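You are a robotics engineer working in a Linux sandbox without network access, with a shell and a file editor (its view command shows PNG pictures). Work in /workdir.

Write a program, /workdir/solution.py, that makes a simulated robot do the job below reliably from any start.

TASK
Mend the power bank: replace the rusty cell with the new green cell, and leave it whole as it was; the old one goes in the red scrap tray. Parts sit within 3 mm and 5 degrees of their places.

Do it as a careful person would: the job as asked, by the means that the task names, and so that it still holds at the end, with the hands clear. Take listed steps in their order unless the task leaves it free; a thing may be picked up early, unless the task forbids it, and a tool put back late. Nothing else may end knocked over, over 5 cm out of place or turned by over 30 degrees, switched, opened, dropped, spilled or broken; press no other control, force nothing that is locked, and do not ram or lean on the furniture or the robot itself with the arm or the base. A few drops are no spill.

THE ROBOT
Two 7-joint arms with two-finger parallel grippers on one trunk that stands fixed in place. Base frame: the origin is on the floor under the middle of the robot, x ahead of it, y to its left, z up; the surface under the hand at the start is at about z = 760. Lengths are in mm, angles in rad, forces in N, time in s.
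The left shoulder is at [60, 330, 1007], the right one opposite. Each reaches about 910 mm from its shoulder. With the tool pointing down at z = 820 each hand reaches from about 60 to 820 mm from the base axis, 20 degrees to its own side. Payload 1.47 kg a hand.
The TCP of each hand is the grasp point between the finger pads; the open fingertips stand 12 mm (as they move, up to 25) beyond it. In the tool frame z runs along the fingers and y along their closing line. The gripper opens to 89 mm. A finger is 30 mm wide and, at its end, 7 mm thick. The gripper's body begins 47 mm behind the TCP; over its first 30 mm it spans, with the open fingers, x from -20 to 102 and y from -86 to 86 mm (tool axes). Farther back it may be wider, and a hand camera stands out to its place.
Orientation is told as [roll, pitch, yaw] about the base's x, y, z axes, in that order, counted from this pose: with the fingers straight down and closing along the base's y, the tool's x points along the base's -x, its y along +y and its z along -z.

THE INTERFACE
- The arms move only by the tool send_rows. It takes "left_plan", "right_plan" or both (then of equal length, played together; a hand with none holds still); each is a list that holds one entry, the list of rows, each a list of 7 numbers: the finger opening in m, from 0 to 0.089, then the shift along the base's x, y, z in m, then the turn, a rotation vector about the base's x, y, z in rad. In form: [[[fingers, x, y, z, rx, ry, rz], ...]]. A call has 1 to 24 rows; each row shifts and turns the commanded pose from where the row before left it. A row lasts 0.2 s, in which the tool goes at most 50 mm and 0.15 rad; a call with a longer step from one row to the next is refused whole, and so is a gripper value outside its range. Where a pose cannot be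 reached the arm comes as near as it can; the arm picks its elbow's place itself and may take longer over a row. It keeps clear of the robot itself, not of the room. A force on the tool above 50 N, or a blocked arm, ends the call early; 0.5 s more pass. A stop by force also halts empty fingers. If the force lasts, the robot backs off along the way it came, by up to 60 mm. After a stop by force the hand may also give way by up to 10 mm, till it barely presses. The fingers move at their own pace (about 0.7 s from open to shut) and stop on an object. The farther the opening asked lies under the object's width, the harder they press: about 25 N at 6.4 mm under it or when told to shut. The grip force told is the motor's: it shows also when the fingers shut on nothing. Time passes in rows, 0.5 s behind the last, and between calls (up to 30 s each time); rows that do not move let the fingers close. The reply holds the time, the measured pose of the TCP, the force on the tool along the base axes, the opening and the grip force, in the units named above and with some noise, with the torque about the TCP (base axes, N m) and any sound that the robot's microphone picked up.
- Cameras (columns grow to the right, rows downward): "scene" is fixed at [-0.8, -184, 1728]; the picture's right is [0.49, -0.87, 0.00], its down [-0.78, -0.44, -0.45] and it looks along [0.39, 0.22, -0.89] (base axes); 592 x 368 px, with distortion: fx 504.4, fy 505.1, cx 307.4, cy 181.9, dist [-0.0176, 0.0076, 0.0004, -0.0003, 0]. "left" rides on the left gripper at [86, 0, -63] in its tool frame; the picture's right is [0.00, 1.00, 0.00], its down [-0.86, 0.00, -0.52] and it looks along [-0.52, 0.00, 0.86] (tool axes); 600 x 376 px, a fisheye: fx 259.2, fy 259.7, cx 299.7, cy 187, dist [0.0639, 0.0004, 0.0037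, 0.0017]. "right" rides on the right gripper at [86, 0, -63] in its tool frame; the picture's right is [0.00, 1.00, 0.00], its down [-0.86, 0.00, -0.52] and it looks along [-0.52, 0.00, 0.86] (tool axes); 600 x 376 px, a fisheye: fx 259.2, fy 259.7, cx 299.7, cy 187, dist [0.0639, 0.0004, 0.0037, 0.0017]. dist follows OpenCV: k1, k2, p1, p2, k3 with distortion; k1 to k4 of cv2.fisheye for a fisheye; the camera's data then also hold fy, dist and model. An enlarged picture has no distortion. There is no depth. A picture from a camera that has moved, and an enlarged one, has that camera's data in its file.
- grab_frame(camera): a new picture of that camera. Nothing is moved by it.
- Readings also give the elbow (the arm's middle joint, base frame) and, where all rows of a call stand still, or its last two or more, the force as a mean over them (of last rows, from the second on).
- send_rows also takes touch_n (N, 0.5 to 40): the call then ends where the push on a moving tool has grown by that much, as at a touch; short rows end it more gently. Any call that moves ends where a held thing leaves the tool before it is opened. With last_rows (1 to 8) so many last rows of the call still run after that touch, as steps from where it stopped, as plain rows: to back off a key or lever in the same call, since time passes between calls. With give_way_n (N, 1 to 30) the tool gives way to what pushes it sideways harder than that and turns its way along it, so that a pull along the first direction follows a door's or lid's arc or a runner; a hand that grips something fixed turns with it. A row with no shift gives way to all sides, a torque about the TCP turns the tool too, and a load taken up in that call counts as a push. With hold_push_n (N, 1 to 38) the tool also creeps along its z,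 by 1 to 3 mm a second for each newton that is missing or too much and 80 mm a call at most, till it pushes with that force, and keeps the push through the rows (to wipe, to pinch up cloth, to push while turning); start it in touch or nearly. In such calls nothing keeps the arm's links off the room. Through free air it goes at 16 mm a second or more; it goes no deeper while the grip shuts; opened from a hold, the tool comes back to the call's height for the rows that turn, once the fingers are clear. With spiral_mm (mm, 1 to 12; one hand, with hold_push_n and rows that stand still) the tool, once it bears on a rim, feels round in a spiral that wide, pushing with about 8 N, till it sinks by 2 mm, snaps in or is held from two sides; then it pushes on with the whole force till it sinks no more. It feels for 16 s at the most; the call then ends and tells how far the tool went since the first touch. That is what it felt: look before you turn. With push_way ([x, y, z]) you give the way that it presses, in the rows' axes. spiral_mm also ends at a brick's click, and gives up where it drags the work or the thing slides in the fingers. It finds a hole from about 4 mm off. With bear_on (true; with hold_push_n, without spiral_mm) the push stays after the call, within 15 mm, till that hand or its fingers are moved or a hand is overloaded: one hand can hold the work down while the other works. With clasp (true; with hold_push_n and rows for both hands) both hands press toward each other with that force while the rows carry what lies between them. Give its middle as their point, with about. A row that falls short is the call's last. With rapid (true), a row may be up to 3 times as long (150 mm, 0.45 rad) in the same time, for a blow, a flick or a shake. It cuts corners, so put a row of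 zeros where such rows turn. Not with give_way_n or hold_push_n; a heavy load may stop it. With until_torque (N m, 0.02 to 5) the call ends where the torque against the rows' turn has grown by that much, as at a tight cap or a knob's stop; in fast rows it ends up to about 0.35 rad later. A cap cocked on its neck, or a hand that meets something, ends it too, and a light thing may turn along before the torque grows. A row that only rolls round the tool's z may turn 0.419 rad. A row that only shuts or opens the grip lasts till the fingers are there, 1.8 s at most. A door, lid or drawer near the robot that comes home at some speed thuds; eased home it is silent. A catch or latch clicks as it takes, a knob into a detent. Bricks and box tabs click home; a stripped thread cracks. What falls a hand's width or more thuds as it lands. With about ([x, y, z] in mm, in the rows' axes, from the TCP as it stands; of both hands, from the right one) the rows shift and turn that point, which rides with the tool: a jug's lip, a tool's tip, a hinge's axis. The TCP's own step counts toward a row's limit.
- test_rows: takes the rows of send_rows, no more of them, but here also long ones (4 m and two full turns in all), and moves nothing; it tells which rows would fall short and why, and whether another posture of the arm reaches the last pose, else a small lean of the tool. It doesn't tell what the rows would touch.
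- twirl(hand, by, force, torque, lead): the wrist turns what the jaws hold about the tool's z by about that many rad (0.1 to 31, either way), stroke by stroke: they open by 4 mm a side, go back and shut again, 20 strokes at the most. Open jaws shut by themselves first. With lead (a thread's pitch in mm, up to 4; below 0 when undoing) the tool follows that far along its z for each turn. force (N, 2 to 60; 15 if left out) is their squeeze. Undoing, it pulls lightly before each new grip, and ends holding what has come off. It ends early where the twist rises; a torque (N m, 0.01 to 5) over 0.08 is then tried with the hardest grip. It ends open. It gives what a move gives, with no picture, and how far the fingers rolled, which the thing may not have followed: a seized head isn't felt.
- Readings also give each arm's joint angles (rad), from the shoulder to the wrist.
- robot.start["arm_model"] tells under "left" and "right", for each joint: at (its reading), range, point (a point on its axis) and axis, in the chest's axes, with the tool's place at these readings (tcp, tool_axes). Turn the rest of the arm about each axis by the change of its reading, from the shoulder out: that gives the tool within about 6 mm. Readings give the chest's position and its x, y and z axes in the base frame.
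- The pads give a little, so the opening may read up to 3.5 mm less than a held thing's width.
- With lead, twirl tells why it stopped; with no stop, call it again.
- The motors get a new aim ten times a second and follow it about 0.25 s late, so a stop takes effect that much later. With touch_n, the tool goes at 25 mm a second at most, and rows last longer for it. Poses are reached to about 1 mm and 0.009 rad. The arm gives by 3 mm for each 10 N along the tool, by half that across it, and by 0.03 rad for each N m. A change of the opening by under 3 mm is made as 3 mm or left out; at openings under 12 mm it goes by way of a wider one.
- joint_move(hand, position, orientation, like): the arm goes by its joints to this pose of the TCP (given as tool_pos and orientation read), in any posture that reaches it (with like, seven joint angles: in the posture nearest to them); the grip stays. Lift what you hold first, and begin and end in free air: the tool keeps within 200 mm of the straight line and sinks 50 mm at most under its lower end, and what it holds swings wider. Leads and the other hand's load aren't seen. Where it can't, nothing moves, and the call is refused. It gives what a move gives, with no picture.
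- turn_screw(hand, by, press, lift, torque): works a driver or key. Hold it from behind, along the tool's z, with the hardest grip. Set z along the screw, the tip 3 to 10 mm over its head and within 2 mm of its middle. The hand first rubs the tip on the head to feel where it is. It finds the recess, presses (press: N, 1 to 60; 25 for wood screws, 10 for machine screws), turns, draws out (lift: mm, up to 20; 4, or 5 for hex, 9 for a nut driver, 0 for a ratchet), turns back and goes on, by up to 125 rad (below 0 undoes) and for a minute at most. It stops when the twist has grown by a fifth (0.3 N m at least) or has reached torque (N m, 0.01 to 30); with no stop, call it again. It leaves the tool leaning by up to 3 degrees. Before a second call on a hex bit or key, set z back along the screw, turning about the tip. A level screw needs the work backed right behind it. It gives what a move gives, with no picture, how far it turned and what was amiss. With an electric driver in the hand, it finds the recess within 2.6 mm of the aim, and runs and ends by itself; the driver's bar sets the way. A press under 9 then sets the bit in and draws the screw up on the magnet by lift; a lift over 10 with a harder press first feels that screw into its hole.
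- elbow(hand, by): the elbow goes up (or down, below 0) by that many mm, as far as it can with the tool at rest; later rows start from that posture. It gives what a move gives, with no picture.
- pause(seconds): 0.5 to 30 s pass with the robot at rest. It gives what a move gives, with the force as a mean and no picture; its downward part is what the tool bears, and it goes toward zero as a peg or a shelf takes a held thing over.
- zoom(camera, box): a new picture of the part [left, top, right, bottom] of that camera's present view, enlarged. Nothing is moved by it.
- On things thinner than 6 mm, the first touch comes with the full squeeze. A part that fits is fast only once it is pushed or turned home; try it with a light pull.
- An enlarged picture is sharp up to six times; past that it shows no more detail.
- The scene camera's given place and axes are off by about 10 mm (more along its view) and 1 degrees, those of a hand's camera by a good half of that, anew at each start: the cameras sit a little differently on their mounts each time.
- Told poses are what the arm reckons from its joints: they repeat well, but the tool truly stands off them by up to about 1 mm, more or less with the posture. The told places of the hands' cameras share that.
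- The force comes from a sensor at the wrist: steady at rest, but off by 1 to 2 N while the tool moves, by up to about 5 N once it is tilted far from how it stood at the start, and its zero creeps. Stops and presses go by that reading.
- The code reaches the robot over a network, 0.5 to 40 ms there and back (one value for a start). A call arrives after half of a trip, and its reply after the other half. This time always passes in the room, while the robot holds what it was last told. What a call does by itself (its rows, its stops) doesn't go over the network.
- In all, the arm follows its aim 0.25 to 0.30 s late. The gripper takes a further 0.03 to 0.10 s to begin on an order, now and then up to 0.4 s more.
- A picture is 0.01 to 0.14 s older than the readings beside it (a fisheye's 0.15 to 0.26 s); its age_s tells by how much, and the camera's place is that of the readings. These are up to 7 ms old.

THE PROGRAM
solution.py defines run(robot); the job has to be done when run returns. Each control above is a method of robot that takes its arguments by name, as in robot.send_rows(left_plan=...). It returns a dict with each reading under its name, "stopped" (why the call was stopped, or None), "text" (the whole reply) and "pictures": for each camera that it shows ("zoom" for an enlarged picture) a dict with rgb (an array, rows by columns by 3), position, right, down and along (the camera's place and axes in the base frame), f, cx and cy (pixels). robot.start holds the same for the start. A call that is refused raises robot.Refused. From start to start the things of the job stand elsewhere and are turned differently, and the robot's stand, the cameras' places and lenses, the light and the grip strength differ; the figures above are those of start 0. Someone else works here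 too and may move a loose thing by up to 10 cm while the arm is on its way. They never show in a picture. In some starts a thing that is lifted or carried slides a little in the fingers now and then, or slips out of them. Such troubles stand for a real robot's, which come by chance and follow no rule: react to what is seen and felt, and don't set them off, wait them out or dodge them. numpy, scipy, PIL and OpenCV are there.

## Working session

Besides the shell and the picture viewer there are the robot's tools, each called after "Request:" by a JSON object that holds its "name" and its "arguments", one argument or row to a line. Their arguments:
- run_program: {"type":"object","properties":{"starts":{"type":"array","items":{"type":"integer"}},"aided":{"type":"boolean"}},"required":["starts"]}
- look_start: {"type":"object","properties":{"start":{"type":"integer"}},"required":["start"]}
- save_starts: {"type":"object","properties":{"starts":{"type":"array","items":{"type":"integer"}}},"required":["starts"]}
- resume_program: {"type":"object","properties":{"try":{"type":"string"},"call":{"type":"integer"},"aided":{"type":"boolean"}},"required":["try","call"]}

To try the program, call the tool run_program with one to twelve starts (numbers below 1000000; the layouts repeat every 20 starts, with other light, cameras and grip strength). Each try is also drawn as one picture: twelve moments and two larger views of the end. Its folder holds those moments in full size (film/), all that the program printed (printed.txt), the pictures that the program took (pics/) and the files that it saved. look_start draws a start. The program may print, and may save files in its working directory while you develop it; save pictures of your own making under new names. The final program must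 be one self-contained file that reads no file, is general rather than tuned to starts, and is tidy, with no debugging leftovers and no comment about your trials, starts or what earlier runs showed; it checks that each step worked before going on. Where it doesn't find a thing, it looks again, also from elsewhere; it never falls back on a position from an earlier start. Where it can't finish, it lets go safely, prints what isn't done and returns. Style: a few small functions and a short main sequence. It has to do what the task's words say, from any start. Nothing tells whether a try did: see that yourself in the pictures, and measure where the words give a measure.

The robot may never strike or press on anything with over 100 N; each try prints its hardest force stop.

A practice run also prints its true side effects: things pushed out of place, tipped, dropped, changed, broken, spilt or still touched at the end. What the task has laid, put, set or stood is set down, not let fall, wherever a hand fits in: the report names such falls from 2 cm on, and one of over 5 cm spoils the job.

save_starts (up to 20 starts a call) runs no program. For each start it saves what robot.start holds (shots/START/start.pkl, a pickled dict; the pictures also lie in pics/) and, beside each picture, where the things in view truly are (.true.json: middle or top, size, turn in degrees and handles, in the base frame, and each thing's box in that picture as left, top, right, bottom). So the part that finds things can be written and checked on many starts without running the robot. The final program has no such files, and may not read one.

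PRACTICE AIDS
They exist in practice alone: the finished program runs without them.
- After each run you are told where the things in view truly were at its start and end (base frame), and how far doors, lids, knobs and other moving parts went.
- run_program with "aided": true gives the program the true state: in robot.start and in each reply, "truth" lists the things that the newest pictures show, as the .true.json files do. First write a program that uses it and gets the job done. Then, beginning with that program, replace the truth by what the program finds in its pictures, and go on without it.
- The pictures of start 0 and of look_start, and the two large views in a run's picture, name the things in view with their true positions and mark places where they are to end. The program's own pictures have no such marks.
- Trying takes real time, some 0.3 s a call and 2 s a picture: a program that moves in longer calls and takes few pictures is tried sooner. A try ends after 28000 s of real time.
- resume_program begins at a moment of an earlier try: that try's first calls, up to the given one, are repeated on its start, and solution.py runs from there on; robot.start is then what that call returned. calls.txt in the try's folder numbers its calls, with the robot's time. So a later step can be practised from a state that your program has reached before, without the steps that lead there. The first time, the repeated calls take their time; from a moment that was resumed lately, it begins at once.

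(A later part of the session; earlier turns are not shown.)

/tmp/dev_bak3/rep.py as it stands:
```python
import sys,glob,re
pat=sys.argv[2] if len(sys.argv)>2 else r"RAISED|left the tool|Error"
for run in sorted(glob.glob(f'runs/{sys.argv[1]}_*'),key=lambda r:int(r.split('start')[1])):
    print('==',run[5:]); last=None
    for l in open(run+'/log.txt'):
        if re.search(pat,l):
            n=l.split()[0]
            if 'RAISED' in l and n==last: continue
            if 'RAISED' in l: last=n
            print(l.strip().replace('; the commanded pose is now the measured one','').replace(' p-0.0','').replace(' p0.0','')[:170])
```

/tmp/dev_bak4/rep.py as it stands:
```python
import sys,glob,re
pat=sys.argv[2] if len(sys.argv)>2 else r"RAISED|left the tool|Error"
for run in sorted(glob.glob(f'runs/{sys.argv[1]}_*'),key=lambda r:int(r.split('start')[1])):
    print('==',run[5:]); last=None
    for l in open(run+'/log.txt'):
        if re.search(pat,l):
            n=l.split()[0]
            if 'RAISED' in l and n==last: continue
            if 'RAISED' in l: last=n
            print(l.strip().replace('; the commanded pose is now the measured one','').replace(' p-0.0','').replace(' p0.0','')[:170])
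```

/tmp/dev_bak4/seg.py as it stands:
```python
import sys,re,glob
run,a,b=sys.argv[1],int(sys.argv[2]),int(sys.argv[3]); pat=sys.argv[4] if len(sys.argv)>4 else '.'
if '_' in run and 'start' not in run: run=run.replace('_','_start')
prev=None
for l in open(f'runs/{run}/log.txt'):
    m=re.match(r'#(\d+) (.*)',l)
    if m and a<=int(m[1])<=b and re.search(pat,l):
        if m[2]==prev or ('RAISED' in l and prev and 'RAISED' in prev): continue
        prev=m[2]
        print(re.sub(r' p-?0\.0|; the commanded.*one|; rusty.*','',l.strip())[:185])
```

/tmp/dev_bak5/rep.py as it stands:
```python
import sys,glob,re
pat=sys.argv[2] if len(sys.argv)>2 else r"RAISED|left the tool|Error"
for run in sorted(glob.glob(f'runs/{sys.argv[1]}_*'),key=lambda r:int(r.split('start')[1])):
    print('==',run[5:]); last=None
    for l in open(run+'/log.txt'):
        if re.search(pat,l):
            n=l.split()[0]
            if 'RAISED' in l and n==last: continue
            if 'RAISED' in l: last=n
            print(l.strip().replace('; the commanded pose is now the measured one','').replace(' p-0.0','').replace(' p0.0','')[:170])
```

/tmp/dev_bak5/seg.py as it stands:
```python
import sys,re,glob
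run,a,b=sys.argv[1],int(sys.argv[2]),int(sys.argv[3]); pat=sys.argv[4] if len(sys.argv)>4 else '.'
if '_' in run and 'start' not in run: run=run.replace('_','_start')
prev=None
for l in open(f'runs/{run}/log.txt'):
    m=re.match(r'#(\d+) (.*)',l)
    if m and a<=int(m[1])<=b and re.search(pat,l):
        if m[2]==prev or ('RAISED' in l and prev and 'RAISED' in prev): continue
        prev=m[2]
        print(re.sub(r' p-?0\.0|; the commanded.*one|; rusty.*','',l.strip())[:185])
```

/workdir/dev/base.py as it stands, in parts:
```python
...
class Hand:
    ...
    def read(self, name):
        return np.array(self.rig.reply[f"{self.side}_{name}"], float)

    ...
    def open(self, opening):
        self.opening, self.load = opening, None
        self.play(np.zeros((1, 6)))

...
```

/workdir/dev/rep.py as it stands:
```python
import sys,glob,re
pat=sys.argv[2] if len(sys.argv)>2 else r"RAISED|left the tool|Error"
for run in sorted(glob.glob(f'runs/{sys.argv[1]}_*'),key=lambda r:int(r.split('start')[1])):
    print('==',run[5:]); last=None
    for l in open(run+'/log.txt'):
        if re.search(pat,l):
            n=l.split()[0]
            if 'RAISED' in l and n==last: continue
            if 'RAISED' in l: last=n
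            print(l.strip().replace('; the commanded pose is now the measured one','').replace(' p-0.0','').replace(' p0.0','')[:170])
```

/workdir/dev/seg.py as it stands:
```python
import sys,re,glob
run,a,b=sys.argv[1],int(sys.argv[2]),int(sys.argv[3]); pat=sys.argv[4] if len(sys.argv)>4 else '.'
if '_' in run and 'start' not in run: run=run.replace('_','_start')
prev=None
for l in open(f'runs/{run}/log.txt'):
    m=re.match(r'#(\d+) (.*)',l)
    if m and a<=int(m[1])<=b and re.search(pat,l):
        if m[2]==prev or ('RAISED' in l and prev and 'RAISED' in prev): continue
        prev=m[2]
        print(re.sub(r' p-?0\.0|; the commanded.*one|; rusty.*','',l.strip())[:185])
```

Request:
{"name": "run_program", "arguments": {
  "starts": [50,51,52,53,54,55,56,57,58,59,60,61],
  "aided": true
}}

```text
start 50: the program ran to its end; ended at 442 s after 342 calls; force stops 0; side effects: none; picture: runs/039_start50/film.png
truly, at the start (base frame, mm): power bank case middle [557.0, -206.0, 773.0], turned -77.0 degrees; green cell middle [496.0, -37.0, 769.0], turned -85.0 degrees; power bank lid middle [557.0, -206.0, 780.0], turned -77.0 degrees; red scrap tray top [411.0, 262.0, 764.0], turned -99.0 degrees; cell rest middle [406.0, 85.0, 766.0], turned -91.0 degrees; leaflet middle [594.0, 251.0, 893.0], turned -88.0 degrees; red scrap tray middle [411.0, 262.0, 772.0], turned -99.0 degrees
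truly, at the end (base frame, mm): power bank case middle [557.0, -206.0, 773.0], turned -77.0 degrees; green cell middle [539.0, -194.0, 772.0], turned -77.0 degrees; power bank lid middle [557.0, -206.0, 780.0], turned -77.0 degrees; rusty cell middle [407.0, 247.0, 773.0], turned -99.0 degrees; red scrap tray top [411.0, 263.0, 764.0], turned -99.0 degrees; suction cup middle [750.0, -110.0, 781.0], turned 90.0 degrees; cell rest middle [406.0, 85.0, 766.0], turned -91.0 degrees; red scrap tray middle [411.0, 263.0, 772.0], turned -99.0 degrees; warming plate middle [785.0, 150.0, 794.0], turned 90.0 degrees
truly, parts that move: screwdriver swivel cap turns from 0 (shut) to 360 (open) degrees: -0 at the start, -0 to -0 on the way, -0 at the end
put_back: the power bank slipped out of the fingers
The power bank is mended.

start 51: the program ran to its end; ended at 536 s after 384 calls; force stops 0; side effects: none; picture: runs/039_start51/film.png
truly, at the start (base frame, mm): power bank case middle [561.0, -136.0, 773.0], turned -135.0 degrees; green cell middle [336.0, -68.0, 769.0], turned -6.0 degrees; power bank lid middle [561.0, -136.0, 780.0], turned -135.0 degrees; red scrap tray top [370.0, 181.0, 764.0], turned -92.0 degrees; leaflet middle [554.0, 190.0, 893.0], turned -90.0 degrees; red scrap tray middle [370.0, 181.0, 772.0], turned -92.0 degrees; cell rest middle [392.0, 17.0, 766.0], turned -105.0 degrees
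truly, at the end (base frame, mm): power bank case middle [562.0, -136.0, 773.0], turned -134.0 degrees; green cell middle [562.0, -116.0, 772.0], turned -134.0 degrees; power bank lid middle [562.0, -136.0, 780.0], turned -134.0 degrees; rusty cell middle [370.0, 170.0, 773.0], turned -92.0 degrees; red scrap tray top [370.0, 182.0, 764.0], turned -92.0 degrees; suction cup middle [700.0, -160.0, 781.0], turned 90.0 degrees; cell rest middle [392.0, 17.0, 766.0], turned -105.0 degrees; warming plate middle [735.0, 100.0, 794.0], turned 90.0 degrees; leaflet middle [554.0, 190.0, 893.0], turned -90.0 degrees; red scrap tray middle [370.0, 182.0, 772.0], turned -92.0 degrees
truly, parts that move: screwdriver swivel cap turns from 0 (shut) to 360 (open) degrees: -0 at the start, -0 to -0 on the way, -0 at the end
The power bank is mended.

start 52: the program ran to its end; ended at 953 s after 815 calls; force stops 0; side effects: none; picture: runs/039_start52/film.png
truly, at the start (base frame, mm): power bank case middle [506.0, -262.0, 773.0], turned -1.0 degrees; green cell middle [502.0, -164.0, 769.0], turned -61.0 degrees; power bank lid middle [506.0, -262.0, 780.0], turned -1.0 degrees; red scrap tray top [414.0, 139.0, 764.0], turned -99.0 degrees; leaflet middle [591.0, 144.0, 893.0], turned -92.0 degrees; cell rest middle [436.0, -56.0, 766.0], turned -112.0 degrees; red scrap tray middle [414.0, 139.0, 772.0], turned -99.0 degrees; warming plate middle [785.0, 50.0, 794.0], turned 90.0 degrees; suction cup middle [750.0, -210.0, 781.0], turned 90.0 degrees
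truly, at the end (base frame, mm): power bank case middle [451.0, -306.0, 773.0], turned -86.0 degrees; green cell middle [852.0, -270.0, 769.0], turned -87.0 degrees; green cell middle [465.0, -290.0, 772.0], turned -86.0 degrees; cell clip middle [525.0, -424.0, 763.0], turned -90.0 degrees; cell clip middle [525.0, -503.0, 763.0], turned -91.0 degrees; power bank lid middle [430.0, -464.0, 770.0], turned -90.0 degrees; rusty cell middle [413.0, 127.0, 773.0], turned -97.0 degrees; red scrap tray top [414.0, 139.0, 764.0], turned -99.0 degrees; suction cup middle [750.0, -210.0, 781.0], turned 90.0 degrees; magnifying glass middle [945.0, -40.0, 769.0], turned 98.0 degrees; swollen battery middle [1075.0, -201.0, 764.0], turned 98.0 degrees; warming plate middle [785.0, 50.0, 794.0], turned 90.0 degrees; inner frame middle [934.0, -608.0, 766.0], turned -1.0 degrees; glued back cover middle [1075.0, -50.0, 768.0], turned 94.0 degrees; back cover middle [939.0, -605.0, 761.0], turned 0.0 degrees; customer phone middle [1075.0, -50.0, 764.0], turned 94.0 degrees
truly, parts that move: screwdriver swivel cap turns from 0 (shut) to 360 (open) degrees: -0 at the start, -0 to -0 on the way, -0 at the end
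fit_new_cell: the new cell slipped out of the fingers
fit_new_cell: the new cell was hemmed in
fit_new_cell: the new cell was hemmed in
fit_new_cell: the new cell was hemmed in
fit_new_cell: the new cell was hemmed in
fit_new_cell: the new cell was hemmed in
fit_new_cell: the new cell could not be made out
fit_new_cell: the new cell could not be made out
Not done: fit_new_cell, fit_clips, fit_lid, put_back

start 53: the program ran to its end; ended at 686 s after 460 calls; force stops 2, the hardest at 53 N; side effects: none; picture: runs/039_start53/film.png
truly, at the start (base frame, mm): power bank case middle [470.0, -209.0, 773.0], turned -170.0 degrees; green cell middle [384.0, -55.0, 769.0], turned -167.0 degrees; power bank lid middle [470.0, -209.0, 780.0], turned -170.0 degrees; red scrap tray top [372.0, 217.0, 764.0], turned -83.0 degrees; cell rest middle [387.0, 58.0, 766.0], turned -112.0 degrees; leaflet middle [543.0, 197.0, 893.0], turned -88.0 degrees; red scrap tray middle [372.0, 217.0, 772.0], turned -83.0 degrees
truly, at the end (base frame, mm): power bank case middle [470.0, -209.0, 773.0], turned -170.0 degrees; green cell middle [482.0, -192.0, 772.0], turned -170.0 degrees; power bank lid middle [470.0, -209.0, 780.0], turned -170.0 degrees; rusty cell middle [375.0, 205.0, 773.0], turned -82.0 degrees; red scrap tray top [372.0, 218.0, 764.0], turned -83.0 degrees; suction cup middle [700.0, -160.0, 781.0], turned 90.0 degrees; cell rest middle [387.0, 58.0, 766.0], turned -112.0 degrees; leaflet middle [543.0, 197.0, 893.0], turned -88.0 degrees; warming plate middle [735.0, 100.0, 794.0], turned 90.0 degrees; red scrap tray middle [372.0, 218.0, 772.0], turned -83.0 degrees
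truly, parts that move: screwdriver swivel cap turns from 0 (shut) to 360 (open) degrees: -0 at the start, -0 to -0 on the way, -0 at the end
dismantle: the middle clip is not between the fingers
dismantle: stopped in row 2 (right hand): the force on the tool passed its limit at 51 N (the readings are from after the stop) (hand on the other arm); the commanded pose is now the measured one
dismantle: the middle clip is not between the fingers
dismantle: stopped in row 4 (right hand): the force on the tool passed its limit at 53 N (the readings are from after the stop) (hand on the other arm); the commanded pose is now the measured one
fit_new_cell: the new cell slipped out of the fingers
The power bank is mended.

start 54: the program ran to its end; ended at 528 s after 404 calls; force stops 0; side effects: none; picture: runs/039_start54/film.png
truly, at the start (base frame, mm): power bank case middle [423.0, -14.0, 773.0], turned -33.0 degrees; green cell middle [323.0, 194.0, 769.0], turned -42.0 degrees; power bank lid middle [423.0, -14.0, 780.0], turned -33.0 degrees; red scrap tray top [375.0, 313.0, 764.0], turned -100.0 degrees; leaflet middle [554.0, 290.0, 893.0], turned -90.0 degrees; red scrap tray middle [375.0, 313.0, 772.0], turned -100.0 degrees; cell rest middle [414.0, 112.0, 766.0], turned -87.0 degrees; warming plate middle [735.0, 200.0, 794.0], turned 90.0 degrees; suction cup middle [700.0, -60.0, 781.0], turned 90.0 degrees
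truly, at the end (base frame, mm): power bank case middle [423.0, -13.0, 773.0], turned -32.0 degrees; green cell middle [404.0, -18.0, 772.0], turned -32.0 degrees; power bank lid middle [423.0, -13.0, 780.0], turned -32.0 degrees; rusty cell middle [374.0, 300.0, 773.0], turned -100.0 degrees; red scrap tray top [375.0, 313.0, 764.0], turned -100.0 degrees; cell rest middle [414.0, 112.0, 766.0], turned -87.0 degrees; suction cup middle [700.0, -60.0, 781.0], turned 90.0 degrees; leaflet middle [554.0, 290.0, 893.0], turned -90.0 degrees; red scrap tray middle [375.0, 313.0, 772.0], turned -100.0 degrees; warming plate middle [735.0, 200.0, 794.0], turned 90.0 degrees
truly, parts that move: screwdriver swivel cap turns from 0 (shut) to 360 (open) degrees: -0 at the start, -0 to -0 on the way, -0 at the end
fit_clips: the middle clip does not find its seat
The power bank is mended.

start 55: the program ran to its end; ended at 466 s after 345 calls; force stops 0; side effects: none; picture: runs/039_start55/film.png
truly, at the start (base frame, mm): power bank case middle [346.0, -157.0, 773.0], turned -65.0 degrees; green cell middle [499.0, -138.0, 769.0], turned 25.0 degrees; power bank lid middle [346.0, -157.0, 780.0], turned -65.0 degrees; red scrap tray top [326.0, 145.0, 764.0], turned -83.0 degrees; leaflet middle [504.0, 140.0, 893.0], turned -90.0 degrees; cell rest middle [361.0, -6.0, 766.0], turned -103.0 degrees; red scrap tray middle [326.0, 145.0, 772.0], turned -83.0 degrees; warming plate middle [685.0, 50.0, 794.0], turned 90.0 degrees; suction cup middle [650.0, -210.0, 781.0], turned 90.0 degrees; warming plate plug middle [680.0, 343.0, 818.0], turned 0.0 degrees
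truly, at the end (base frame, mm): power bank case middle [347.0, -158.0, 773.0], turned -65.0 degrees; green cell middle [328.0, -151.0, 772.0], turned -65.0 degrees; power bank lid middle [347.0, -158.0, 780.0], turned -65.0 degrees; rusty cell middle [326.0, 134.0, 773.0], turned -82.0 degrees; red scrap tray top [327.0, 146.0, 764.0], turned -83.0 degrees; cell rest middle [361.0, -6.0, 766.0], turned -103.0 degrees; suction cup middle [650.0, -210.0, 781.0], turned 90.0 degrees; leaflet middle [504.0, 140.0, 893.0], turned -90.0 degrees; red scrap tray middle [327.0, 146.0, 772.0], turned -83.0 degrees; warming plate middle [685.0, 50.0, 794.0], turned 90.0 degrees
truly, parts that move: screwdriver swivel cap turns from 0 (shut) to 360 (open) degrees: -0 at the start, -0 to -0 on the way, -0 at the end
The power bank is mended.

start 56: the program ran to its end; ended at 527 s after 394 calls; force stops 0; side effects: none; picture: runs/039_start56/film.png
truly, at the start (base frame, mm): power bank case middle [531.0, -208.0, 773.0], turned -78.0 degrees; green cell middle [378.0, -166.0, 769.0], turned 98.0 degrees; power bank lid middle [531.0, -208.0, 780.0], turned -78.0 degrees; red scrap tray top [371.0, 86.0, 764.0], turned -109.0 degrees; leaflet middle [552.0, 103.0, 893.0], turned -90.0 degrees; red scrap tray middle [371.0, 86.0, 772.0], turned -109.0 degrees; cell rest middle [409.0, -53.0, 766.0], turned -93.0 degrees; suction cup middle [700.0, -260.0, 781.0], turned 90.0 degrees; warming plate middle [735.0, 0.0, 794.0], turned 90.0 degrees
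truly, at the end (base frame, mm): power bank case middle [532.0, -208.0, 773.0], turned -78.0 degrees; green cell middle [515.0, -195.0, 772.0], turned -78.0 degrees; power bank lid middle [532.0, -208.0, 780.0], turned -78.0 degrees; rusty cell middle [367.0, 72.0, 773.0], turned -107.0 degrees; red scrap tray top [371.0, 87.0, 764.0], turned -109.0 degrees; suction cup middle [700.0, -260.0, 781.0], turned 90.0 degrees; cell rest middle [409.0, -53.0, 766.0], turned -93.0 degrees; warming plate middle [735.0, 0.0, 794.0], turned 90.0 degrees; leaflet middle [552.0, 103.0, 893.0], turned -90.0 degrees; red scrap tray middle [371.0, 87.0, 772.0], turned -109.0 degrees; magnifying glass middle [895.0, -90.0, 769.0], turned 98.0 degrees
truly, parts that move: screwdriver swivel cap turns from 0 (shut) to 360 (open) degrees: -0 at the start, -0 to -0 on the way, -0 at the end
fit_new_cell: the new cell was hemmed in
The power bank is mended.

start 57: the program ran to its end; ended at 555 s after 391 calls; force stops 0; side effects: none; picture: runs/039_start57/film.png
truly, at the start (base frame, mm): power bank case middle [546.0, -313.0, 773.0], turned -150.0 degrees; green cell middle [372.0, -242.0, 769.0], turned -15.0 degrees; power bank lid middle [546.0, -313.0, 780.0], turned -150.0 degrees; red scrap tray top [325.0, 79.0, 764.0], turned -77.0 degrees; leaflet middle [504.0, 90.0, 893.0], turned -90.0 degrees; cell rest middle [343.0, -63.0, 766.0], turned -106.0 degrees; red scrap tray middle [325.0, 79.0, 772.0], turned -77.0 degrees; warming plate middle [685.0, 0.0, 794.0], turned 90.0 degrees; suction cup middle [650.0, -260.0, 781.0], turned 90.0 degrees; warming plate power key middle [755.0, -80.0, 793.0], slid to -0.0 (shut 0.0, open 2.0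)
truly, at the end (base frame, mm): power bank case middle [546.0, -312.0, 773.0], turned -151.0 degrees; green cell middle [552.0, -292.0, 772.0], turned -151.0 degrees; power bank lid middle [546.0, -312.0, 780.0], turned -151.0 degrees; rusty cell middle [328.0, 66.0, 773.0], turned -77.0 degrees; red scrap tray top [326.0, 80.0, 764.0], turned -77.0 degrees; suction cup middle [650.0, -260.0, 781.0], turned 90.0 degrees; warming plate power key middle [755.0, -80.0, 793.0], slid to -0.0 (shut 0.0, open 2.0); cell rest middle [343.0, -63.0, 766.0], turned -106.0 degrees; warming plate middle [685.0, 0.0, 794.0], turned 90.0 degrees; leaflet middle [504.0, 90.0, 893.0], turned -90.0 degrees; magnifying glass middle [845.0, -90.0, 769.0], turned 98.0 degrees
truly, parts that move: warming plate power key slides from 0 (shut) to 2 (open) mm: -0 at the start, -0 to -0 on the way, -0 at the end; warming plate heat dial turns from 0 (shut) to 240 (open) degrees: 0 at the start, 0 to 0 on the way, 0 at the end; screwdriver swivel cap turns from 0 (shut) to 360 (open) degrees: -0 at the start, -0 to -0 on the way, -0 at the end
The power bank is mended.

start 58: the program ran to its end; ended at 466 s after 348 calls; force stops 0; side effects: none; picture: runs/039_start58/film.png
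truly, at the start (base frame, mm): power bank case middle [599.0, -92.0, 773.0], turned -89.0 degrees; green cell middle [497.0, 122.0, 769.0], turned 143.0 degrees; power bank lid middle [599.0, -92.0, 780.0], turned -89.0 degrees; red scrap tray top [487.0, 275.0, 764.0], turned -101.0 degrees; red scrap tray middle [487.0, 275.0, 772.0], turned -101.0 degrees; leaflet middle [654.0, 240.0, 893.0], turned -90.0 degrees; cell rest middle [481.0, 40.0, 766.0], turned -112.0 degrees
truly, at the end (base frame, mm): power bank case middle [599.0, -92.0, 773.0], turned -89.0 degrees; green cell middle [584.0, -76.0, 772.0], turned -89.0 degrees; power bank lid middle [599.0, -92.0, 780.0], turned -89.0 degrees; rusty cell middle [484.0, 262.0, 773.0], turned -103.0 degrees; red scrap tray top [487.0, 275.0, 764.0], turned -101.0 degrees; cell rest middle [481.0, 40.0, 766.0], turned -112.0 degrees; suction cup middle [800.0, -110.0, 781.0], turned 90.0 degrees; leaflet middle [654.0, 240.0, 893.0], turned -90.0 degrees; warming plate middle [835.0, 150.0, 794.0], turned 90.0 degrees; red scrap tray middle [487.0, 275.0, 772.0], turned -101.0 degrees
truly, parts that move: screwdriver swivel cap turns from 0 (shut) to 360 (open) degrees: -0 at the start, -0 to -0 on the way, -0 at the end
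The power bank is mended.

start 59: the program ran to its end; ended at 466 s after 344 calls; force stops 0; side effects: none; picture: runs/039_start59/film.png
truly, at the start (base frame, mm): power bank case middle [581.0, -99.0, 773.0], turned -75.0 degrees; green cell middle [452.0, 140.0, 769.0], turned -14.0 degrees; power bank lid middle [581.0, -99.0, 780.0], turned -75.0 degrees; red scrap tray top [463.0, 226.0, 764.0], turned -82.0 degrees; red scrap tray middle [463.0, 226.0, 772.0], turned -82.0 degrees; cell rest middle [465.0, 48.0, 766.0], turned -106.0 degrees; leaflet middle [638.0, 290.0, 893.0], turned -91.0 degrees
truly, at the end (base frame, mm): power bank case middle [581.0, -99.0, 773.0], turned -74.0 degrees; green cell middle [563.0, -88.0, 772.0], turned -74.0 degrees; power bank lid middle [581.0, -99.0, 780.0], turned -74.0 degrees; rusty cell middle [469.0, 213.0, 773.0], turned -83.0 degrees; red scrap tray top [463.0, 226.0, 764.0], turned -82.0 degrees; cell rest middle [465.0, 48.0, 766.0], turned -106.0 degrees; suction cup middle [800.0, -60.0, 781.0], turned 90.0 degrees; red scrap tray middle [463.0, 226.0, 772.0], turned -82.0 degrees; leaflet middle [638.0, 290.0, 893.0], turned -91.0 degrees; warming plate middle [835.0, 200.0, 794.0], turned 90.0 degrees
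truly, parts that move: screwdriver swivel cap turns from 0 (shut) to 360 (open) degrees: -0 at the start, -0 to -0 on the way, -0 at the end
fit_new_cell: the new cell was hemmed in
The power bank is mended.

start 60: the program ran to its end; ended at 455 s after 330 calls; force stops 0; side effects: none; picture: runs/039_start60/film.png
truly, at the start (base frame, mm): power bank case middle [395.0, -224.0, 773.0], turned -19.0 degrees; green cell middle [511.0, -167.0, 769.0], turned 2.0 degrees; power bank lid middle [395.0, -224.0, 780.0], turned -19.0 degrees; red scrap tray top [311.0, 131.0, 764.0], turned -95.0 degrees; leaflet middle [486.0, 161.0, 893.0], turned -89.0 degrees; cell rest middle [334.0, -17.0, 766.0], turned -68.0 degrees; warming plate middle [685.0, 50.0, 794.0], turned 90.0 degrees; suction cup middle [650.0, -210.0, 781.0], turned 90.0 degrees; red scrap tray middle [311.0, 131.0, 772.0], turned -95.0 degrees
truly, at the end (base frame, mm): power bank case middle [396.0, -225.0, 773.0], turned -19.0 degrees; green cell middle [377.0, -233.0, 772.0], turned -19.0 degrees; power bank lid middle [396.0, -225.0, 780.0], turned -19.0 degrees; rusty cell middle [311.0, 119.0, 773.0], turned -94.0 degrees; red scrap tray top [311.0, 132.0, 764.0], turned -95.0 degrees; cell rest middle [334.0, -17.0, 766.0], turned -68.0 degrees; suction cup middle [650.0, -210.0, 781.0], turned 90.0 degrees; red scrap tray middle [311.0, 132.0, 772.0], turned -95.0 degrees; leaflet middle [486.0, 161.0, 893.0], turned -89.0 degrees; warming plate middle [685.0, 50.0, 794.0], turned 90.0 degrees
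truly, parts that move: screwdriver swivel cap turns from 0 (shut) to 360 (open) degrees: -0 at the start, -0 to -0 on the way, -0 at the end
The power bank is mended.

start 61: the program ran to its end; ended at 455 s after 332 calls; force stops 0; side effects: none; picture: runs/039_start61/film.png
truly, at the start (base frame, mm): power bank case middle [448.0, -148.0, 773.0], turned -114.0 degrees; green cell middle [416.0, -38.0, 769.0], turned -133.0 degrees; power bank lid middle [448.0, -148.0, 780.0], turned -114.0 degrees; red scrap tray top [367.0, 242.0, 764.0], turned -95.0 degrees; cell rest middle [363.0, 57.0, 766.0], turned -83.0 degrees; leaflet middle [537.0, 265.0, 893.0], turned -90.0 degrees; red scrap tray middle [367.0, 242.0, 772.0], turned -95.0 degrees; warming plate middle [735.0, 150.0, 794.0], turned 90.0 degrees; suction cup middle [700.0, -110.0, 781.0], turned 90.0 degrees
truly, at the end (base frame, mm): power bank case middle [448.0, -148.0, 773.0], turned -114.0 degrees; green cell middle [440.0, -129.0, 772.0], turned -114.0 degrees; power bank lid middle [448.0, -148.0, 780.0], turned -114.0 degrees; rusty cell middle [367.0, 229.0, 773.0], turned -95.0 degrees; red scrap tray top [367.0, 243.0, 764.0], turned -95.0 degrees; cell rest middle [363.0, 57.0, 766.0], turned -83.0 degrees; suction cup middle [700.0, -110.0, 781.0], turned 90.0 degrees; leaflet middle [537.0, 265.0, 893.0], turned -90.0 degrees; red scrap tray middle [367.0, 243.0, 772.0], turned -95.0 degrees; warming plate middle [735.0, 150.0, 794.0], turned 90.0 degrees
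truly, parts that move: screwdriver swivel cap turns from 0 (shut) to 360 (open) degrees: -0 at the start, -0 to -0 on the way, -0 at the end
The power bank is mended.
```

```bash
cd /workdir && python dev/rep.py 039 | cut -c1-170 | head -50; python dev/seg.py 039_52 165 260 '^(?!.*(contents|measure \[case))' | sed -E 's/(clip|lid|case) \[[^;]*;?//g' | cut -c1-170
```

```text
== 039_start50
#318 reply 417.2 ['stopped in row 2 (right hand): the held thing left the tool'] [437.2, -198.8, 834.5]
#318 travel [(557.4 -207.7 807.1 y102.6)] RAISED the power bank slipped out of the fingers
== 039_start51
== 039_start52
#176 reply 274.7 ['stopped in row 5 (right hand): the held thing left the tool'] [433.1, -288.5, 829.2]
#176 travel [(414.9 -288.2 829.3 y90.0)] RAISED the new cell slipped out of the fingers
#284 take [new cell (407.6 -289.0 762.6 y-88.5)] RAISED the new cell was hemmed in
#370 take [new cell (411.5 -289.6 762.6 y-88.8)] RAISED the new cell was hemmed in
#471 take [new cell (416.0 -290.2 762.6 y-89.5)] RAISED the new cell was hemmed in
#574 take [new cell (420.9 -292.7 762.6 y-86.6)] RAISED the new cell was hemmed in
#674 take [new cell (425.5 -292.6 762.6 y-87.5)] RAISED the new cell was hemmed in
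#784 take [new cell (433.2 -290.9 762.6 y-88.1)] RAISED the new cell could not be made out
#813 take [new cell (436.6 -292.2 762.6 y-88.4)] RAISED the new cell could not be made out
== 039_start53
#170 grip [middle clip (366.5 -250.8 827.6 y0.3 p0.1)] RAISED the middle clip is not between the fingers
#173 travel [(382.8 -282.3 913.5 y89.8 p-25.4)] RAISED stopped in row 2 (right hand): the force on the tool passed its limit at 51 N (the readings are from after the stop
#188 grip [middle clip (326.3 -258.0 831.2 y-179.7 p3.7)] RAISED the middle clip is not between the fingers
#191 travel [(335.2 -286.8 917.3 y88.3 p-24.3)] RAISED stopped in row 4 (right hand): the force on the tool passed its limit at 53 N (the readings are from after the stop
#260 reply 453.6 ['stops so far: 2, the hardest at 53 N', 'stopped in row 3 (right hand): the held thing left the tool'] [384.7, -54.9, 829.6]
#260 travel [(458.2 -242.2 829.2 y90.3)] RAISED the new cell slipped out of the fingers
== 039_start54
#250 offer [(390.7 -159.4 760.0 y-89.8)] RAISED the middle clip does not find its seat
== 039_start55
== 039_start56
#207 take [new cell (372.3 -333.4 762.6 y-89.3)] RAISED the new cell was hemmed in
== 039_start57
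== 039_start58
== 039_start59
#174 take [new cell (459.7 -142.9 762.6 y-89.7)] RAISED the new cell was hemmed in
== 039_start60
== 039_start61
#168 feel [(502.2 -164.0 789.2 y118.7) 3] -> 0.0 r(501.9 -164.2 789.2 y118.9 p-0.2) F[ 0.1 -0.5  0.1] op24.8/0.1
#169 grip [new cell (502.2 -164.0 760.0 y-61.3)] -> None r(501.9 -164.1 789.3 y118.9 p-0.1) F[ 0.3 -0.5  0. ] op18.1/16.8
#169 seize [new cell (502.2 -164.0 760.0 y-61.3) (502.2 -164.0 789.2 y118.7)] -> True (-0.0 0.0 29.3 y180.0) clear 52
#169 take [new cell (414.9 -288.5 762.6 y-90.0)] -> None
#171 travel [(504.9 -288.4 829.3 y90.0)] -> None clear 166 j7 1.707 elbow 1290.2
#173 truth  green [505 -288 809] -90/0; green [444 -289 772] -90/9; 
#173 inhand new cell [ -0.1   0.2 -20.1] yaw 0 tilt 0 hold (-0.0 0.0 29.3 y180.0)
#175 truth  green [505 -288 809] -90/0; green [444 -289 772] -90/9; 
#175 inhand new cell [ -0.1   0.1 -20.1] yaw 0 tilt 0 hold (-0.0 0.0 29.3 y180.0)
#175 measure [new cell (505.2 -288.0 799.8 y-89.9 p-0.1)] 1 -> (505.2 -288.2 799.8 y-89.9 p-0.1) 0.74 0.74
#175 check_hold [] ->  (-0.3 0.0 29.3 y180.0)
#176 reply 274.7 ['stopped in row 5 (right hand): the held thing left the tool'] [433.1, -288.5, 829.2]
#176 travel [(414.9 -288.2 829.3 y90.0)] RAISED the new cell slipped out of the fingers
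#177 recover [] -> None
#179 travel [(429.4 -278.5 835.0 y90.0)] -> None clear 156 j7 1.679 elbow 1303.9
#181 truth  green [852 -270 769] -87/123; green [436 -289 772] -88/9; 
#182 travel [(433.2 -288.8 831.2 y90.2)] -> None clear 168 j7 1.644 elbow 1303.1
#184 truth  green [852 -270 769] -87/123; green [436 -289 772] -88/9; 
#184 measure [new cell (433.2 -288.8 760.0 y-89.8)] 3 -> (436.3 -287.4 760.0 y-89.9) 0.50 0.54 0.43 0.49 0.59 0.64 0.72 0.54
#184 travel [(433.0 -289.5 830.8 y90.0 p-0.4)] -> None clear 168 j7 1.644 elbow 1303.0
#186 truth  green [852 -270 769] -87/123; green [436 -289 772] -88/9;  
#186 measure [new cell (436.5 -275.5 760.0 y90.0)] 3 -> (436.6 -269.7 760.0 y-91.0) 0.57 0.67
#186 measure [new cell (436.1 -291.3 780.0 y91.5)] 4 -> (436.9 -285.4 755.6 y-88.0) 0.41 0.90
#188 truth  green [852 -270 769] -87/123; green [436 -289 772] -88/9;  
#188 measure [new cell (436.9 -285.4 755.6 y-88.0)] 3 -> (436.3 -285.2 755.6 y-88.4) 0.70 0.77
#188 find [new cell] -> (436.9 -285.4 755.6 y-88.0)
#189 travel [(436.9 -285.4 826.8 y92.0)] -> None clear 162 j7 1.644 elbow 1302.2
#191 truth  green [852 -270 769] -87/123; green [436 -289 772] -88/9;  
#191 measure [new cell (436.9 -285.4 755.6 y-88.0)] 3 -> (435.9 -285.2 755.6 y-88.7) 0.69 0.75
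#197 feel [(435.9 -285.2 784.8 y91.3) 3] -> 21.9 r(435.4 -285.3 806.7 y91.3 p-0.1) F[ 0.  -0.6  1.1] op25.2/0.0
#198 seize [new cell (435.9 -285.2 755.6 y-88.7) (435.9 -285.2 784.8 y91.3)] -> False (-0.3 0.0 29.3 y180.0) clear 162
#201 travel [(435.9 -285.2 821.6 y-178.7)] -> None clear 148 j7 0.082 elbow 1302.1
#203 truth  green [852 -270 769] -87/123; green [437 -288 772] -88/9;  
#203 measure [new cell (435.9 -285.2 755.6 y-88.7)] 3 -> (432.4 -290.7 755.6 y-86.5) 0.22 0.67 0.23 0.35 0.46 0.64 0.50 0.46
#211 feel [(432.4 -290.7 779.6 y-176.5) 3] -> 8.9 r(432.1 -290.6 788.5 y-176.6) F[ 0.5 -0.5  0. ] op77.9/0.1
#212 seize [new cell (432.4 -290.7 755.6 y-86.5) (432.4 -290.7 779.6 y-176.5)] -> False (-0.3 0.0 29.3 y180.0) clear 154
#215 travel [(433.6 -309.9 826.8 y93.5)] -> None clear 187 j7 1.552 elbow 1303.1
#217 truth  green [852 -270 769] -87/123; green [438 -289 772] -88/9;  
#217 measure [new cell (432.4 -290.7 755.6 y-86.5)] 3 -> (438.6 -283.9 755.6 y-88.9) 0.17 0.59 0.20 0.21 0.16 0.62 0.65 0.66
#218 travel [(439.0 -303.1 826.8 y91.1)] -> None clear 181 j7 1.606 elbow 1301.8
#220 truth  green [852 -270 769] -87/123; green [438 -289 772] -88/9;  
#220 measure [new cell (438.6 -283.9 755.6 y-88.9)] 3 -> (438.6 -284.2 755.6 y-88.3) 0.71 0.72 0.66 0.66 0.66 0.73 0.74 0.72
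#228 feel [(439.1 -303.5 784.8 y91.7) 3] -> 26.9 r(439.5 -303.6 811.7 y91.7) F[ 0.3 -0.3  0.3] op25.2/0.1
#229 seize [new cell (438.6 -284.2 755.6 y-88.3) (439.1 -303.5 784.8 y91.7)] -> False (-0.3 0.0 29.3 y180.0) clear 182
#232 travel [(446.5 -284.0 821.6 y-178.3)] -> None clear 148 j7 0.084 elbow 1300.0
#234 truth  green [852 -270 769] -87/123; green [439 -289 772] -88/9;  
#234 measure [new cell (438.6 -284.2 755.6 y-88.3)] 3 -> (432.8 -292.1 755.6 y-86.4) 0.17 0.61 0.00 0.16 0.30 0.70 0.41 0.38
#235 travel [(440.7 -291.6 821.6 y-176.4)] -> None clear 154 j7 0.04 elbow 1300.8
#237 truth  green [852 -270 769] -87/123; green [439 -289 772] -88/9;  
#237 measure [new cell (432.8 -292.1 755.6 y-86.4)] 3 -> (433.1 -291.6 755.6 y91.4) 0.64 0.64 0.64 0.34 0.36 0.72 0.36 0.39
#240 travel [(425.2 -291.8 821.6 y-178.6)] -> None clear 155 j7 0.063 elbow 1303.1
#242 truth  green [852 -270 769] -87/123; green [439 -289 772] -88/9;  
#242 measure [new cell (433.1 -291.6 755.6 y91.4)] 3 -> (434.5 -290.7 755.6 y-86.6) 0.76 0.72
#245 travel [(442.4 -290.2 821.6 y-176.6)] -> None clear 153 j7 0.044 elbow 1300.9
#247 truth  green [852 -270 769] -87/123; green [439 -289 772] -88/9;  
#247 measure [new cell (434.5 -290.7 755.6 y-86.6)] 3 -> (432.9 -286.6 755.6 y-88.7) 0.62 0.66 0.63 0.36 0.39 0.74 0.35 0.41
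#255 feel [(440.8 -286.4 779.6 y-178.7) 3] -> 14.5 r(440.5 -286.4 794.1 y-178.7 p0.1) F[ 0.3 -0.3  1.2] op77.3/0.7
#256 seize [new cell (432.9 -286.6 755.6 y-88.7) (440.8 -286.4 779.6 y-178.7)] -> False (-0.3 0.0 29.3 y180.0) clear 150
#259 travel [(432.5 -267.4 826.8 y91.3)] -> None clear 145 j7 1.698 elbow 1302.1
```

```bash
cd /workdir && python dev/seg.py 039_53 95 190 '^(?!.*(contents|travel|-> None 0))' | sed -E 's/(green|lid) \[[^;]*;?//g' | cut -c1-190
```

```text
#99 truth case [382 -257 773] 90/0;   clip [382 -293 785] 90/0; clip [382 -251 785] 90/0; 
#99 measure [case (382.4 -257.8 760.0 y90.1)] 3 -> (382.6 -257.2 760.0 y90.1) 1.00 1.00
#99 measure [end clip (382.7 -293.2 781.5 y90.1)] 4 -> (382.6 -292.9 781.6 y90.1) 0.93 0.94 0.90 0.94
#99 measure [end clip (382.6 -251.7 780.0 y-89.9)] 4 -> (382.6 -251.0 781.5 y-89.9) 1.00 0.99 1.00 1.00
#99 measure [end clip (382.2 -292.2 780.0 y90.1)] 4 -> (382.6 -292.9 781.6 y90.1) 0.92 0.94 0.91 0.94
#99 measure [middle clip (382.6 -251.2 781.5 y90.1)] 4 -> (382.6 -251.0 781.5 y89.9) 1.00 0.99 1.00 0.99
#99 measure [middle clip (382.6 -251.7 780.0 y-89.9)] 4 -> (382.6 -251.0 781.5 y-89.9) 1.00 0.99 1.00 1.00
#99 measure [middle clip (382.2 -292.2 780.0 y90.1)] 4 -> (382.6 -292.9 781.6 y90.1) 0.92 0.94 0.91 0.94
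#106 feel [(382.5 -227.2 783.4 y-89.9) 3] -> 0.0 r(382.5 -227.3 783.4 y-89.6 p-0.1) F[ 0.1  0.2 -0.1] op70.0/0.0
#107 grip [case (382.6 -257.2 760.0 y-89.9)] -> None r(382.5 -227.4 783.5 y-90.1 p-0.1) F[ 0.1  0.2 -0.1] op58.1/25.9
#107 seize [case (382.6 -257.2 760.0 y-89.9) (382.5 -227.2 783.4 y-89.9)] -> True (-29.8 0.0 23.5 y-0.0) clear 98
#115 feel [(381.6 -239.6 801.5 y89.9 p64.5) 4] -> -1.0 l(381.2 -241.3 802.7 y90.1 p64.6) F[0.  1.6 0.5] op76.3/0.0
#116 grip [case (381.5 -257.2 801.3 y89.9 p-25.5)] -> None l(381.2 -240.7 802.3 y90.1 p64.7) F[0.1 2.1 0.8] op58.1/26.4
#116 clamp [] -> None
#122 truth case [382 -263 813] -90/25;   clip [382 -235 839] -90/25; clip [382 -273 821] -90/25; 
#122 measure [case (381.5 -257.3 801.0 y89.8 p-25.6)] 5 -> (382.0 -257.7 801.6 y-90.0 p23.9) 0.99 0.57 1.00 0.99 0.75 0.99
#122 measure [end clip (381.8 -234.2 836.0 y-90.2 p25.6)] 4 -> (382.0 -233.9 836.0 y-90.2 p25.6) 1.00 1.00 1.00 1.00
#122 measure [end clip (382.3 -233.5 834.6 y-90.2 p25.6)] 4 -> (382.0 -233.9 836.0 y-90.2 p25.6) 1.00 1.00 1.00 1.00
#122 measure [end clip (382.1 -270.1 817.1 y89.8 p-25.6)] 4 -> (382.0 -271.8 817.9 y89.9 p-25.6) 1.00 0.99 1.00 0.99
#122 measure [middle clip (381.6 -272.1 817.8 y-90.2 p25.6)] 4 -> (382.0 -271.8 817.9 y-90.1 p25.6) 1.00 0.99 1.00 0.99
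#122 measure [middle clip (382.3 -233.5 834.6 y-90.2 p25.6)] 4 -> (382.0 -233.9 836.0 y-90.2 p25.6) 1.00 1.00 1.00 1.00
#122 measure [middle clip (382.1 -270.1 817.1 y89.8 p-25.6)] 4 -> (382.0 -271.8 817.9 y89.9 p-25.6) 1.00 0.99 1.00 0.99
#129 feel [(382.1 -243.2 855.4 y89.8 p-25.6) 3] -> -0.5 r(381.7 -242.8 855.0 y89.9 p-25.6) F[0.1 0.7 0.1] op61.9/0.0
#130 grip [end clip (382.0 -233.9 836.0 y89.8 p-25.6)] -> None r(382.1 -243.2 855.1 y89.9 p-25.6) F[0.2 0.5 0.4] op48.6/25.5
#130 seize [end clip (382.0 -233.9 836.0 y89.8 p-25.6) (382.1 -243.2 855.4 y89.8 p-25.6)] -> True (-0.2 0.0 21.3 y-0.0) clear 201
#131 reply 218.6 ['heard: pop'] [382.6, -244.6, 876.6]
#131 pull r(382.6 -244.6 876.6 y89.9 p-25.6) F[ 0.2  0.8 -0.1] op48.6/25.8 l(381.2 -240.8 802.0 y90.2 p64.6) F[ 0.6  1.7 -1. ] op58.1/25.4 [-0.   0.1 -0.1]
#135 feel [(476.5 -377.7 769.3 y90.0)] -> 14.0 r(477.1 -377.7 783.3 y90.1 p0.2) F[0.  0.1 0.4] op48.6/25.8
#135 lower [(476.5 -377.5 760.0 y90.0)] -> 2.0
#137 draw_off [7.1] -> None
#141 truth case [382 -263 812] -90/25;   clip [382 -273 820] -90/25; 
#141 measure [case (382.0 -257.2 800.6 y90.0 p-25.6)] 5 -> (381.9 -257.2 800.6 y-89.9 p24.1) 1.00 0.61 0.65 0.99 0.99 1.00
#141 measure [end clip (382.1 -270.8 816.3 y-90.0 p25.6)] 4 -> (381.9 -271.6 817.2 y-89.9 p25.6) 1.00 0.99 1.00 0.21
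#141 measure [end clip (457.8 -197.4 851.1 y-90.0 p25.6)] 4 -> (451.8 -225.7 865.4 y-90.6 p25.6) 0.46 0.68 0.33 0.71
#141 measure [end clip (465.4 -199.1 850.2 y94.7 p-25.5)] 4 -> (473.7 -207.5 857.9 y94.7 p-25.5) 0.48 0.52 0.62 0.83
#141 measure [middle clip (382.1 -271.9 817.4 y-90.0 p25.6)] 4 -> (381.9 -271.6 817.2 y-90.0 p25.6) 1.00 0.99 1.00 0.99
#141 measure [middle clip (382.1 -270.8 816.3 y-90.0 p25.6)] 4 -> (381.9 -271.6 817.2 y-89.9 p25.6) 1.00 0.99 1.00 0.21
#141 measure [middle clip (457.8 -197.4 851.1 y-90.0 p25.6)] 4 -> (451.8 -225.7 865.4 y-90.6 p25.6) 0.46 0.68 0.33 0.71
#141 measure [middle clip (465.4 -199.1 850.2 y94.7 p-25.5)] 4 -> (473.7 -207.5 857.9 y94.7 p-25.5) 0.48 0.52 0.62 0.83
#148 feel [(382.0 -280.9 836.6 y90.1 p-25.6) 3] -> -0.4 r(381.6 -280.7 836.3 y90.4 p-25.6) F[0.1 0.7 0. ] op60.9/0.0
#149 grip [middle clip (381.9 -271.6 817.2 y90.1 p-25.6)] -> None r(382.0 -280.6 836.4 y89.9 p-25.2) F[-0.1  0.4  0. ] op48.6/25.5
#149 seize [middle clip (381.9 -271.6 817.2 y90.1 p-25.6) (382.0 -280.9 836.6 y90.1 p-25.6)] -> True (0.1 -0.0 21.2 y-0.0) clear 239
#150 reply 254.6 ['heard: pop'] [382.0, -296.0, 852.7]
#150 pull r(382.0 -296.0 852.7 y89.8 p-25.3) F[ 0.1  0.7 -0.1] op48.6/25.9 l(381.6 -240.6 801.7 y90.2 p64.6) F[ 0.6  1.5 -0.8] op58.1/25.4 [ 0.   0.1 -0.1]
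#154 feel [(476.5 -457.4 769.2 y90.0)] -> 14.1 r(475.5 -456.7 783.3 y90.1 p0.3) F[0.2 0.  0.3] op48.6/25.7
#154 lower [(476.5 -457.5 760.0 y90.0)] -> 2.1
#156 draw_off [-7.6] -> None
#160 truth case [382 -263 812] -90/25;   
#160 measure [case (382.0 -257.1 800.6 y90.0 p-25.6)] 5 -> (381.6 -257.6 800.5 y-90.0 p24.1) 1.00 0.60 1.00 0.99 0.96 1.00
#160 measure [end clip (368.1 -251.8 825.4 y179.8 p-0.3)] 4 -> (366.5 -250.8 827.6 y-179.7 p-0.1) 0.79 0.47 0.45 0.51
#160 measure [middle clip (368.1 -251.8 825.4 y179.8 p-0.3)] 4 -> (366.5 -250.8 827.6 y-179.7 p-0.1) 0.79 0.47 0.45 0.51
#168 feel [(366.6 -260.1 847.0 y0.3 p0.1) 3] -> 0.8 r(366.7 -260.1 847.9 y0.2 p-0.1) F[ 0.5 -1.1  2.2] op60.9/0.8
#170 grip [middle clip (366.5 -250.8 827.6 y0.3 p0.1)] RAISED the middle clip is not between the fingers
#171 recover [] -> None
#173 reply 303.3 ['stops so far: 1, the hardest at 51 N', 'stopped in row 2 (right hand): the force on the tool passed its limit at 51 N (the readings are from after the stop) (hand on 
#173 dismantle [] RAISED stopped in row 2 (right hand): the force on the tool passed its limit at 51 N (the readings are from after the stop) (hand on the other arm); the comm
#174 reply 304.4 ['stops so far: 1, the hardest at 51 N'] [378.2, -265.0, 924.4]
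#174 recover [] -> None
#175 reply 308.6 ['stops so far: 1, the hardest at 51 N'] [335.2, -288.1, 924.0]
#176 reply 309.4 ['stops so far: 1, the hardest at 51 N'] [335.9, -288.2, 918.8]
#177 reply 310.3 ['stops so far: 1, the hardest at 51 N'] [335.8, -288.1, 918.9]
#178 truth case [342 -269 816] -90/25;   
#178 measure [case (343.0 -263.5 803.9 y88.2 p-24.6)] 5 -> (343.0 -263.8 804.3 y-91.6 p22.6) 0.99 0.61 1.00 1.00 0.95 1.00
#178 measure [end clip (328.2 -256.3 828.1 y179.8 p3.5)] 4 -> (326.3 -258.0 831.2 y-179.7 p3.7) 0.81 0.57 0.46 0.47
#178 measure [middle clip (328.2 -256.3 828.1 y179.8 p3.5)] 4 -> (326.3 -258.0 831.2 y-179.7 p3.7) 0.81 0.57 0.46 0.47
#179 reply 323.6 ['stops so far: 1, the hardest at 51 N'] [335.8, -288.1, 918.9]
#180 reply 327.4 ['stops so far: 1, the hardest at 51 N'] [323.3, -280.7, 880.9]
#181 reply 328.1 ['stops so far: 1, the hardest at 51 N'] [322.8, -278.6, 875.3]
#182 reply 328.9 ['stops so far: 1, the hardest at 51 N'] [322.7, -278.6, 876.3]
#183 reply 329.6 ['stops so far: 1, the hardest at 51 N'] [322.8, -278.5, 876.5]
#184 reply 330.6 ['stops so far: 1, the hardest at 51 N'] [323.0, -278.0, 876.4]
#185 reply 333.1 ['stops so far: 1, the hardest at 51 N'] [324.6, -267.2, 852.1]
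#186 reply 333.8 ['stops so far: 1, the hardest at 51 N'] [324.3, -267.4, 851.0]
#186 feel [(324.8 -266.9 850.7 y0.3 p-3.7) 3] -> 0.5 r(324.3 -267.4 851.0 y-0.1 p-3.3) F[-0.6 -0.2  1. ] op62.3/0.1
#187 reply 335.0 ['stops so far: 1, the hardest at 51 N'] [324.4, -267.5, 851.0]
#188 reply 336.5 ['stops so far: 1, the hardest at 51 N'] [324.7, -267.6, 849.2]
#188 grip [middle clip (326.3 -258.0 831.2 y-179.7 p3.7)] RAISED the middle clip is not between the fingers
#189 reply 337.7 ['stops so far: 1, the hardest at 51 N'] [322.1, -279.8, 877.7]
#189 recover [] -> None
#190 reply 343.1 ['stops so far: 1, the hardest at 51 N'] [332.0, -283.4, 899.8]
```

```bash
cd /workdir && cat > dev/slips.py <<'E'
import re,glob,sys,numpy as np
for f in sorted(glob.glob('runs/0[23]*/log.txt')):
    L=open(f).read().split('\n'); lastgrip=None; T={}
    try: T={int(l.split()[0]):float(l.split()[1]) for l in open(f.replace('log.txt','calls.txt')) if l[0].isdigit()}
    except Exception: pass
    for i,l in enumerate(L):
        m=re.match(r'#(\d+) grip \[([a-z ]+) .*r\(([-\d.]+) ([-\d.]+) ([-\d.]+)',l)
        if m: lastgrip=m
        m=re.match(r'#(\d+) reply ([\d.]+) .*left the tool.*\[([-\d.]+), ([-\d.]+), ([-\d.]+)\]',l)
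        if m and lastgrip:
            name=lastgrip[2]; key={'new cell':'green','rusty cell':'rusty','power bank':'lid'}.get(name,name.split()[-1])
            p=np.array(list(map(float,m.groups()[2:]))); g=np.array(list(map(float,lastgrip.groups()[2:])))
            seen=None
            for l2 in L[i:i+60]:
                if ' truth ' in l2:
                    c=[(np.array(list(map(int,t[:3]))),t[3]) for t in re.findall(key+r' \[(-?\d+) (-?\d+) (\d+)\] (-?\d+/\w+)',l2)]
                    if key=='green': c=[t for t in c if t[0][2]!=772]
                    if c: seen=min(c,key=lambda t:np.linalg.norm(t[0]-p)); break
            if len(sys.argv)<2 or sys.argv[1] in name:
                print(f[5:-8],name,'dt %.1f'%(float(m[2])-T.get(int(lastgrip[1]),np.nan)),'moved',(p-g).round().astype(int),'fell to',None if seen is None else ((seen[0]-[*p[:2],760]).round().astype(int),seen[1]))
E
python dev/slips.py
```

```text
021_start14 new cell dt 2.2 moved [ 0 16 40] fell to (array([1, 0, 9]), '90/14')
021_start15 power bank dt 3.7 moved [ -2 -57  40] fell to (array([-1, 11, 20]), '-117/0')
021_start15 new cell dt 1.2 moved [ 1  0 40] fell to (array([ 3, -4,  9]), '91/79')
021_start4 new cell dt 18.9 moved [ -54 -157    9] fell to (array([0, 9, 9]), '89/9')
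021_start4 new cell dt 9.0 moved [-70  -4  11] fell to None
022_start15 new cell dt 1.5 moved [ 0  0 40] fell to (array([3, 3, 9]), '90/110')
024_start1 power bank dt 1.4 moved [ 0  0 40] fell to (array([ 0, -1, 20]), '-114/0')
024_start1 end clip dt 7.0 moved [  95 -132   18] fell to (array([-95, 103,  62]), '-90/26')
024_start3 power bank dt 1.4 moved [ 1 -1 41] fell to (array([ 1, -2, 20]), '-91/0')
025_start1 middle clip dt 2.5 moved [-4 73 40] fell to (array([5, 5, 3]), '-90/0')
025_start1 middle clip dt 38.5 moved [-31 -14  40] fell to (array([-17,  37,   3]), '-93/0')
025_start6 middle clip dt 1.6 moved [-4  2 39] fell to (array([ 3, -4,  3]), '-98/0')
032_start9 power bank dt 1.5 moved [ 0  1 40] fell to (array([-2,  0, 20]), '-89/0')
033_start22 rusty cell dt 1.5 moved [-1  0 25] fell to (array([ 1, -2, 12]), '-90/1')
033_start22 new cell dt 3.3 moved [ -53 -102   40] fell to (array([21, -9,  9]), '-91/159')
033_start22 lid dt 3.1 moved [ 68 111  40] fell to (array([-18, -46,  17]), '-85/11')
033_start26 middle clip dt 1.3 moved [ 0 -1 41] fell to (array([0, 0, 3]), '-91/0')
033_start29 case dt 5.0 moved [  1   2 -15] fell to (array([-1, 86, 54]), '-89/0')
033_start33 power bank dt 28.5 moved [ -88 -208   67] fell to (array([-8, -9, 10]), '103/0')
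033_start33 lid dt 1.7 moved [ 1  2 40] fell to (array([-18, -12,  10]), '90/0')
036_start22 end clip dt 6.3 moved [ 45 -64  22] fell to (array([-46,  34,  62]), '-90/26')
036_start22 middle clip dt 300.7 moved [21 53 10] fell to (array([-28,  16,   6]), '-140/90')
036_start40 new cell dt 1.4 moved [ 0  0 40] fell to (array([ 2, -5,  9]), '1/48')
036_start43 new cell dt 3.6 moved [  74 -148   40] fell to (array([-9, 37,  9]), '-111/27')
036_start43 middle clip dt 7.4 moved [-94 195  41] fell to (array([46,  0, 12]), '-93/22')
037_start45 rusty cell dt 1.3 moved [ 1  0 22] fell to (array([-1, -1, 12]), '-89/9')
037_start45 middle clip dt 4.0 moved [ -3 195  41] fell to (array([0, 0, 3]), '-90/0')
037_start45 end clip dt 7.1 moved [-1 58 39] fell to (array([ 0, 39,  3]), '-90/0')
037_start45 middle clip dt 1.9 moved [ 57 -65  -2] fell to (array([-50,  56,  53]), '-87/41')
037_start45 middle clip dt 2.2 moved [87  7 12] fell to None
037_start47 middle clip dt 4.0 moved [ -1 195  40] fell to (array([0, 2, 3]), '-87/0')
038_start45 new cell dt 2.6 moved [ 30 -71  41] fell to (array([-14,  32,   9]), '-117/5')
038_start47 new cell dt 1.8 moved [-3 -6 42] fell to (array([ 20, -11,   9]), '-117/105')
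039_start50 power bank dt 1.3 moved [ 0  0 39] fell to (array([-1,  0, 20]), '-90/0')
039_start52 new cell dt 6.4 moved [ -69 -124   40] fell to (array([419,  18,   9]), '-87/123')
039_start53 new cell dt 1.4 moved [ 0  0 40] fell to (array([  2, -53,   9]), '-172/80')
```

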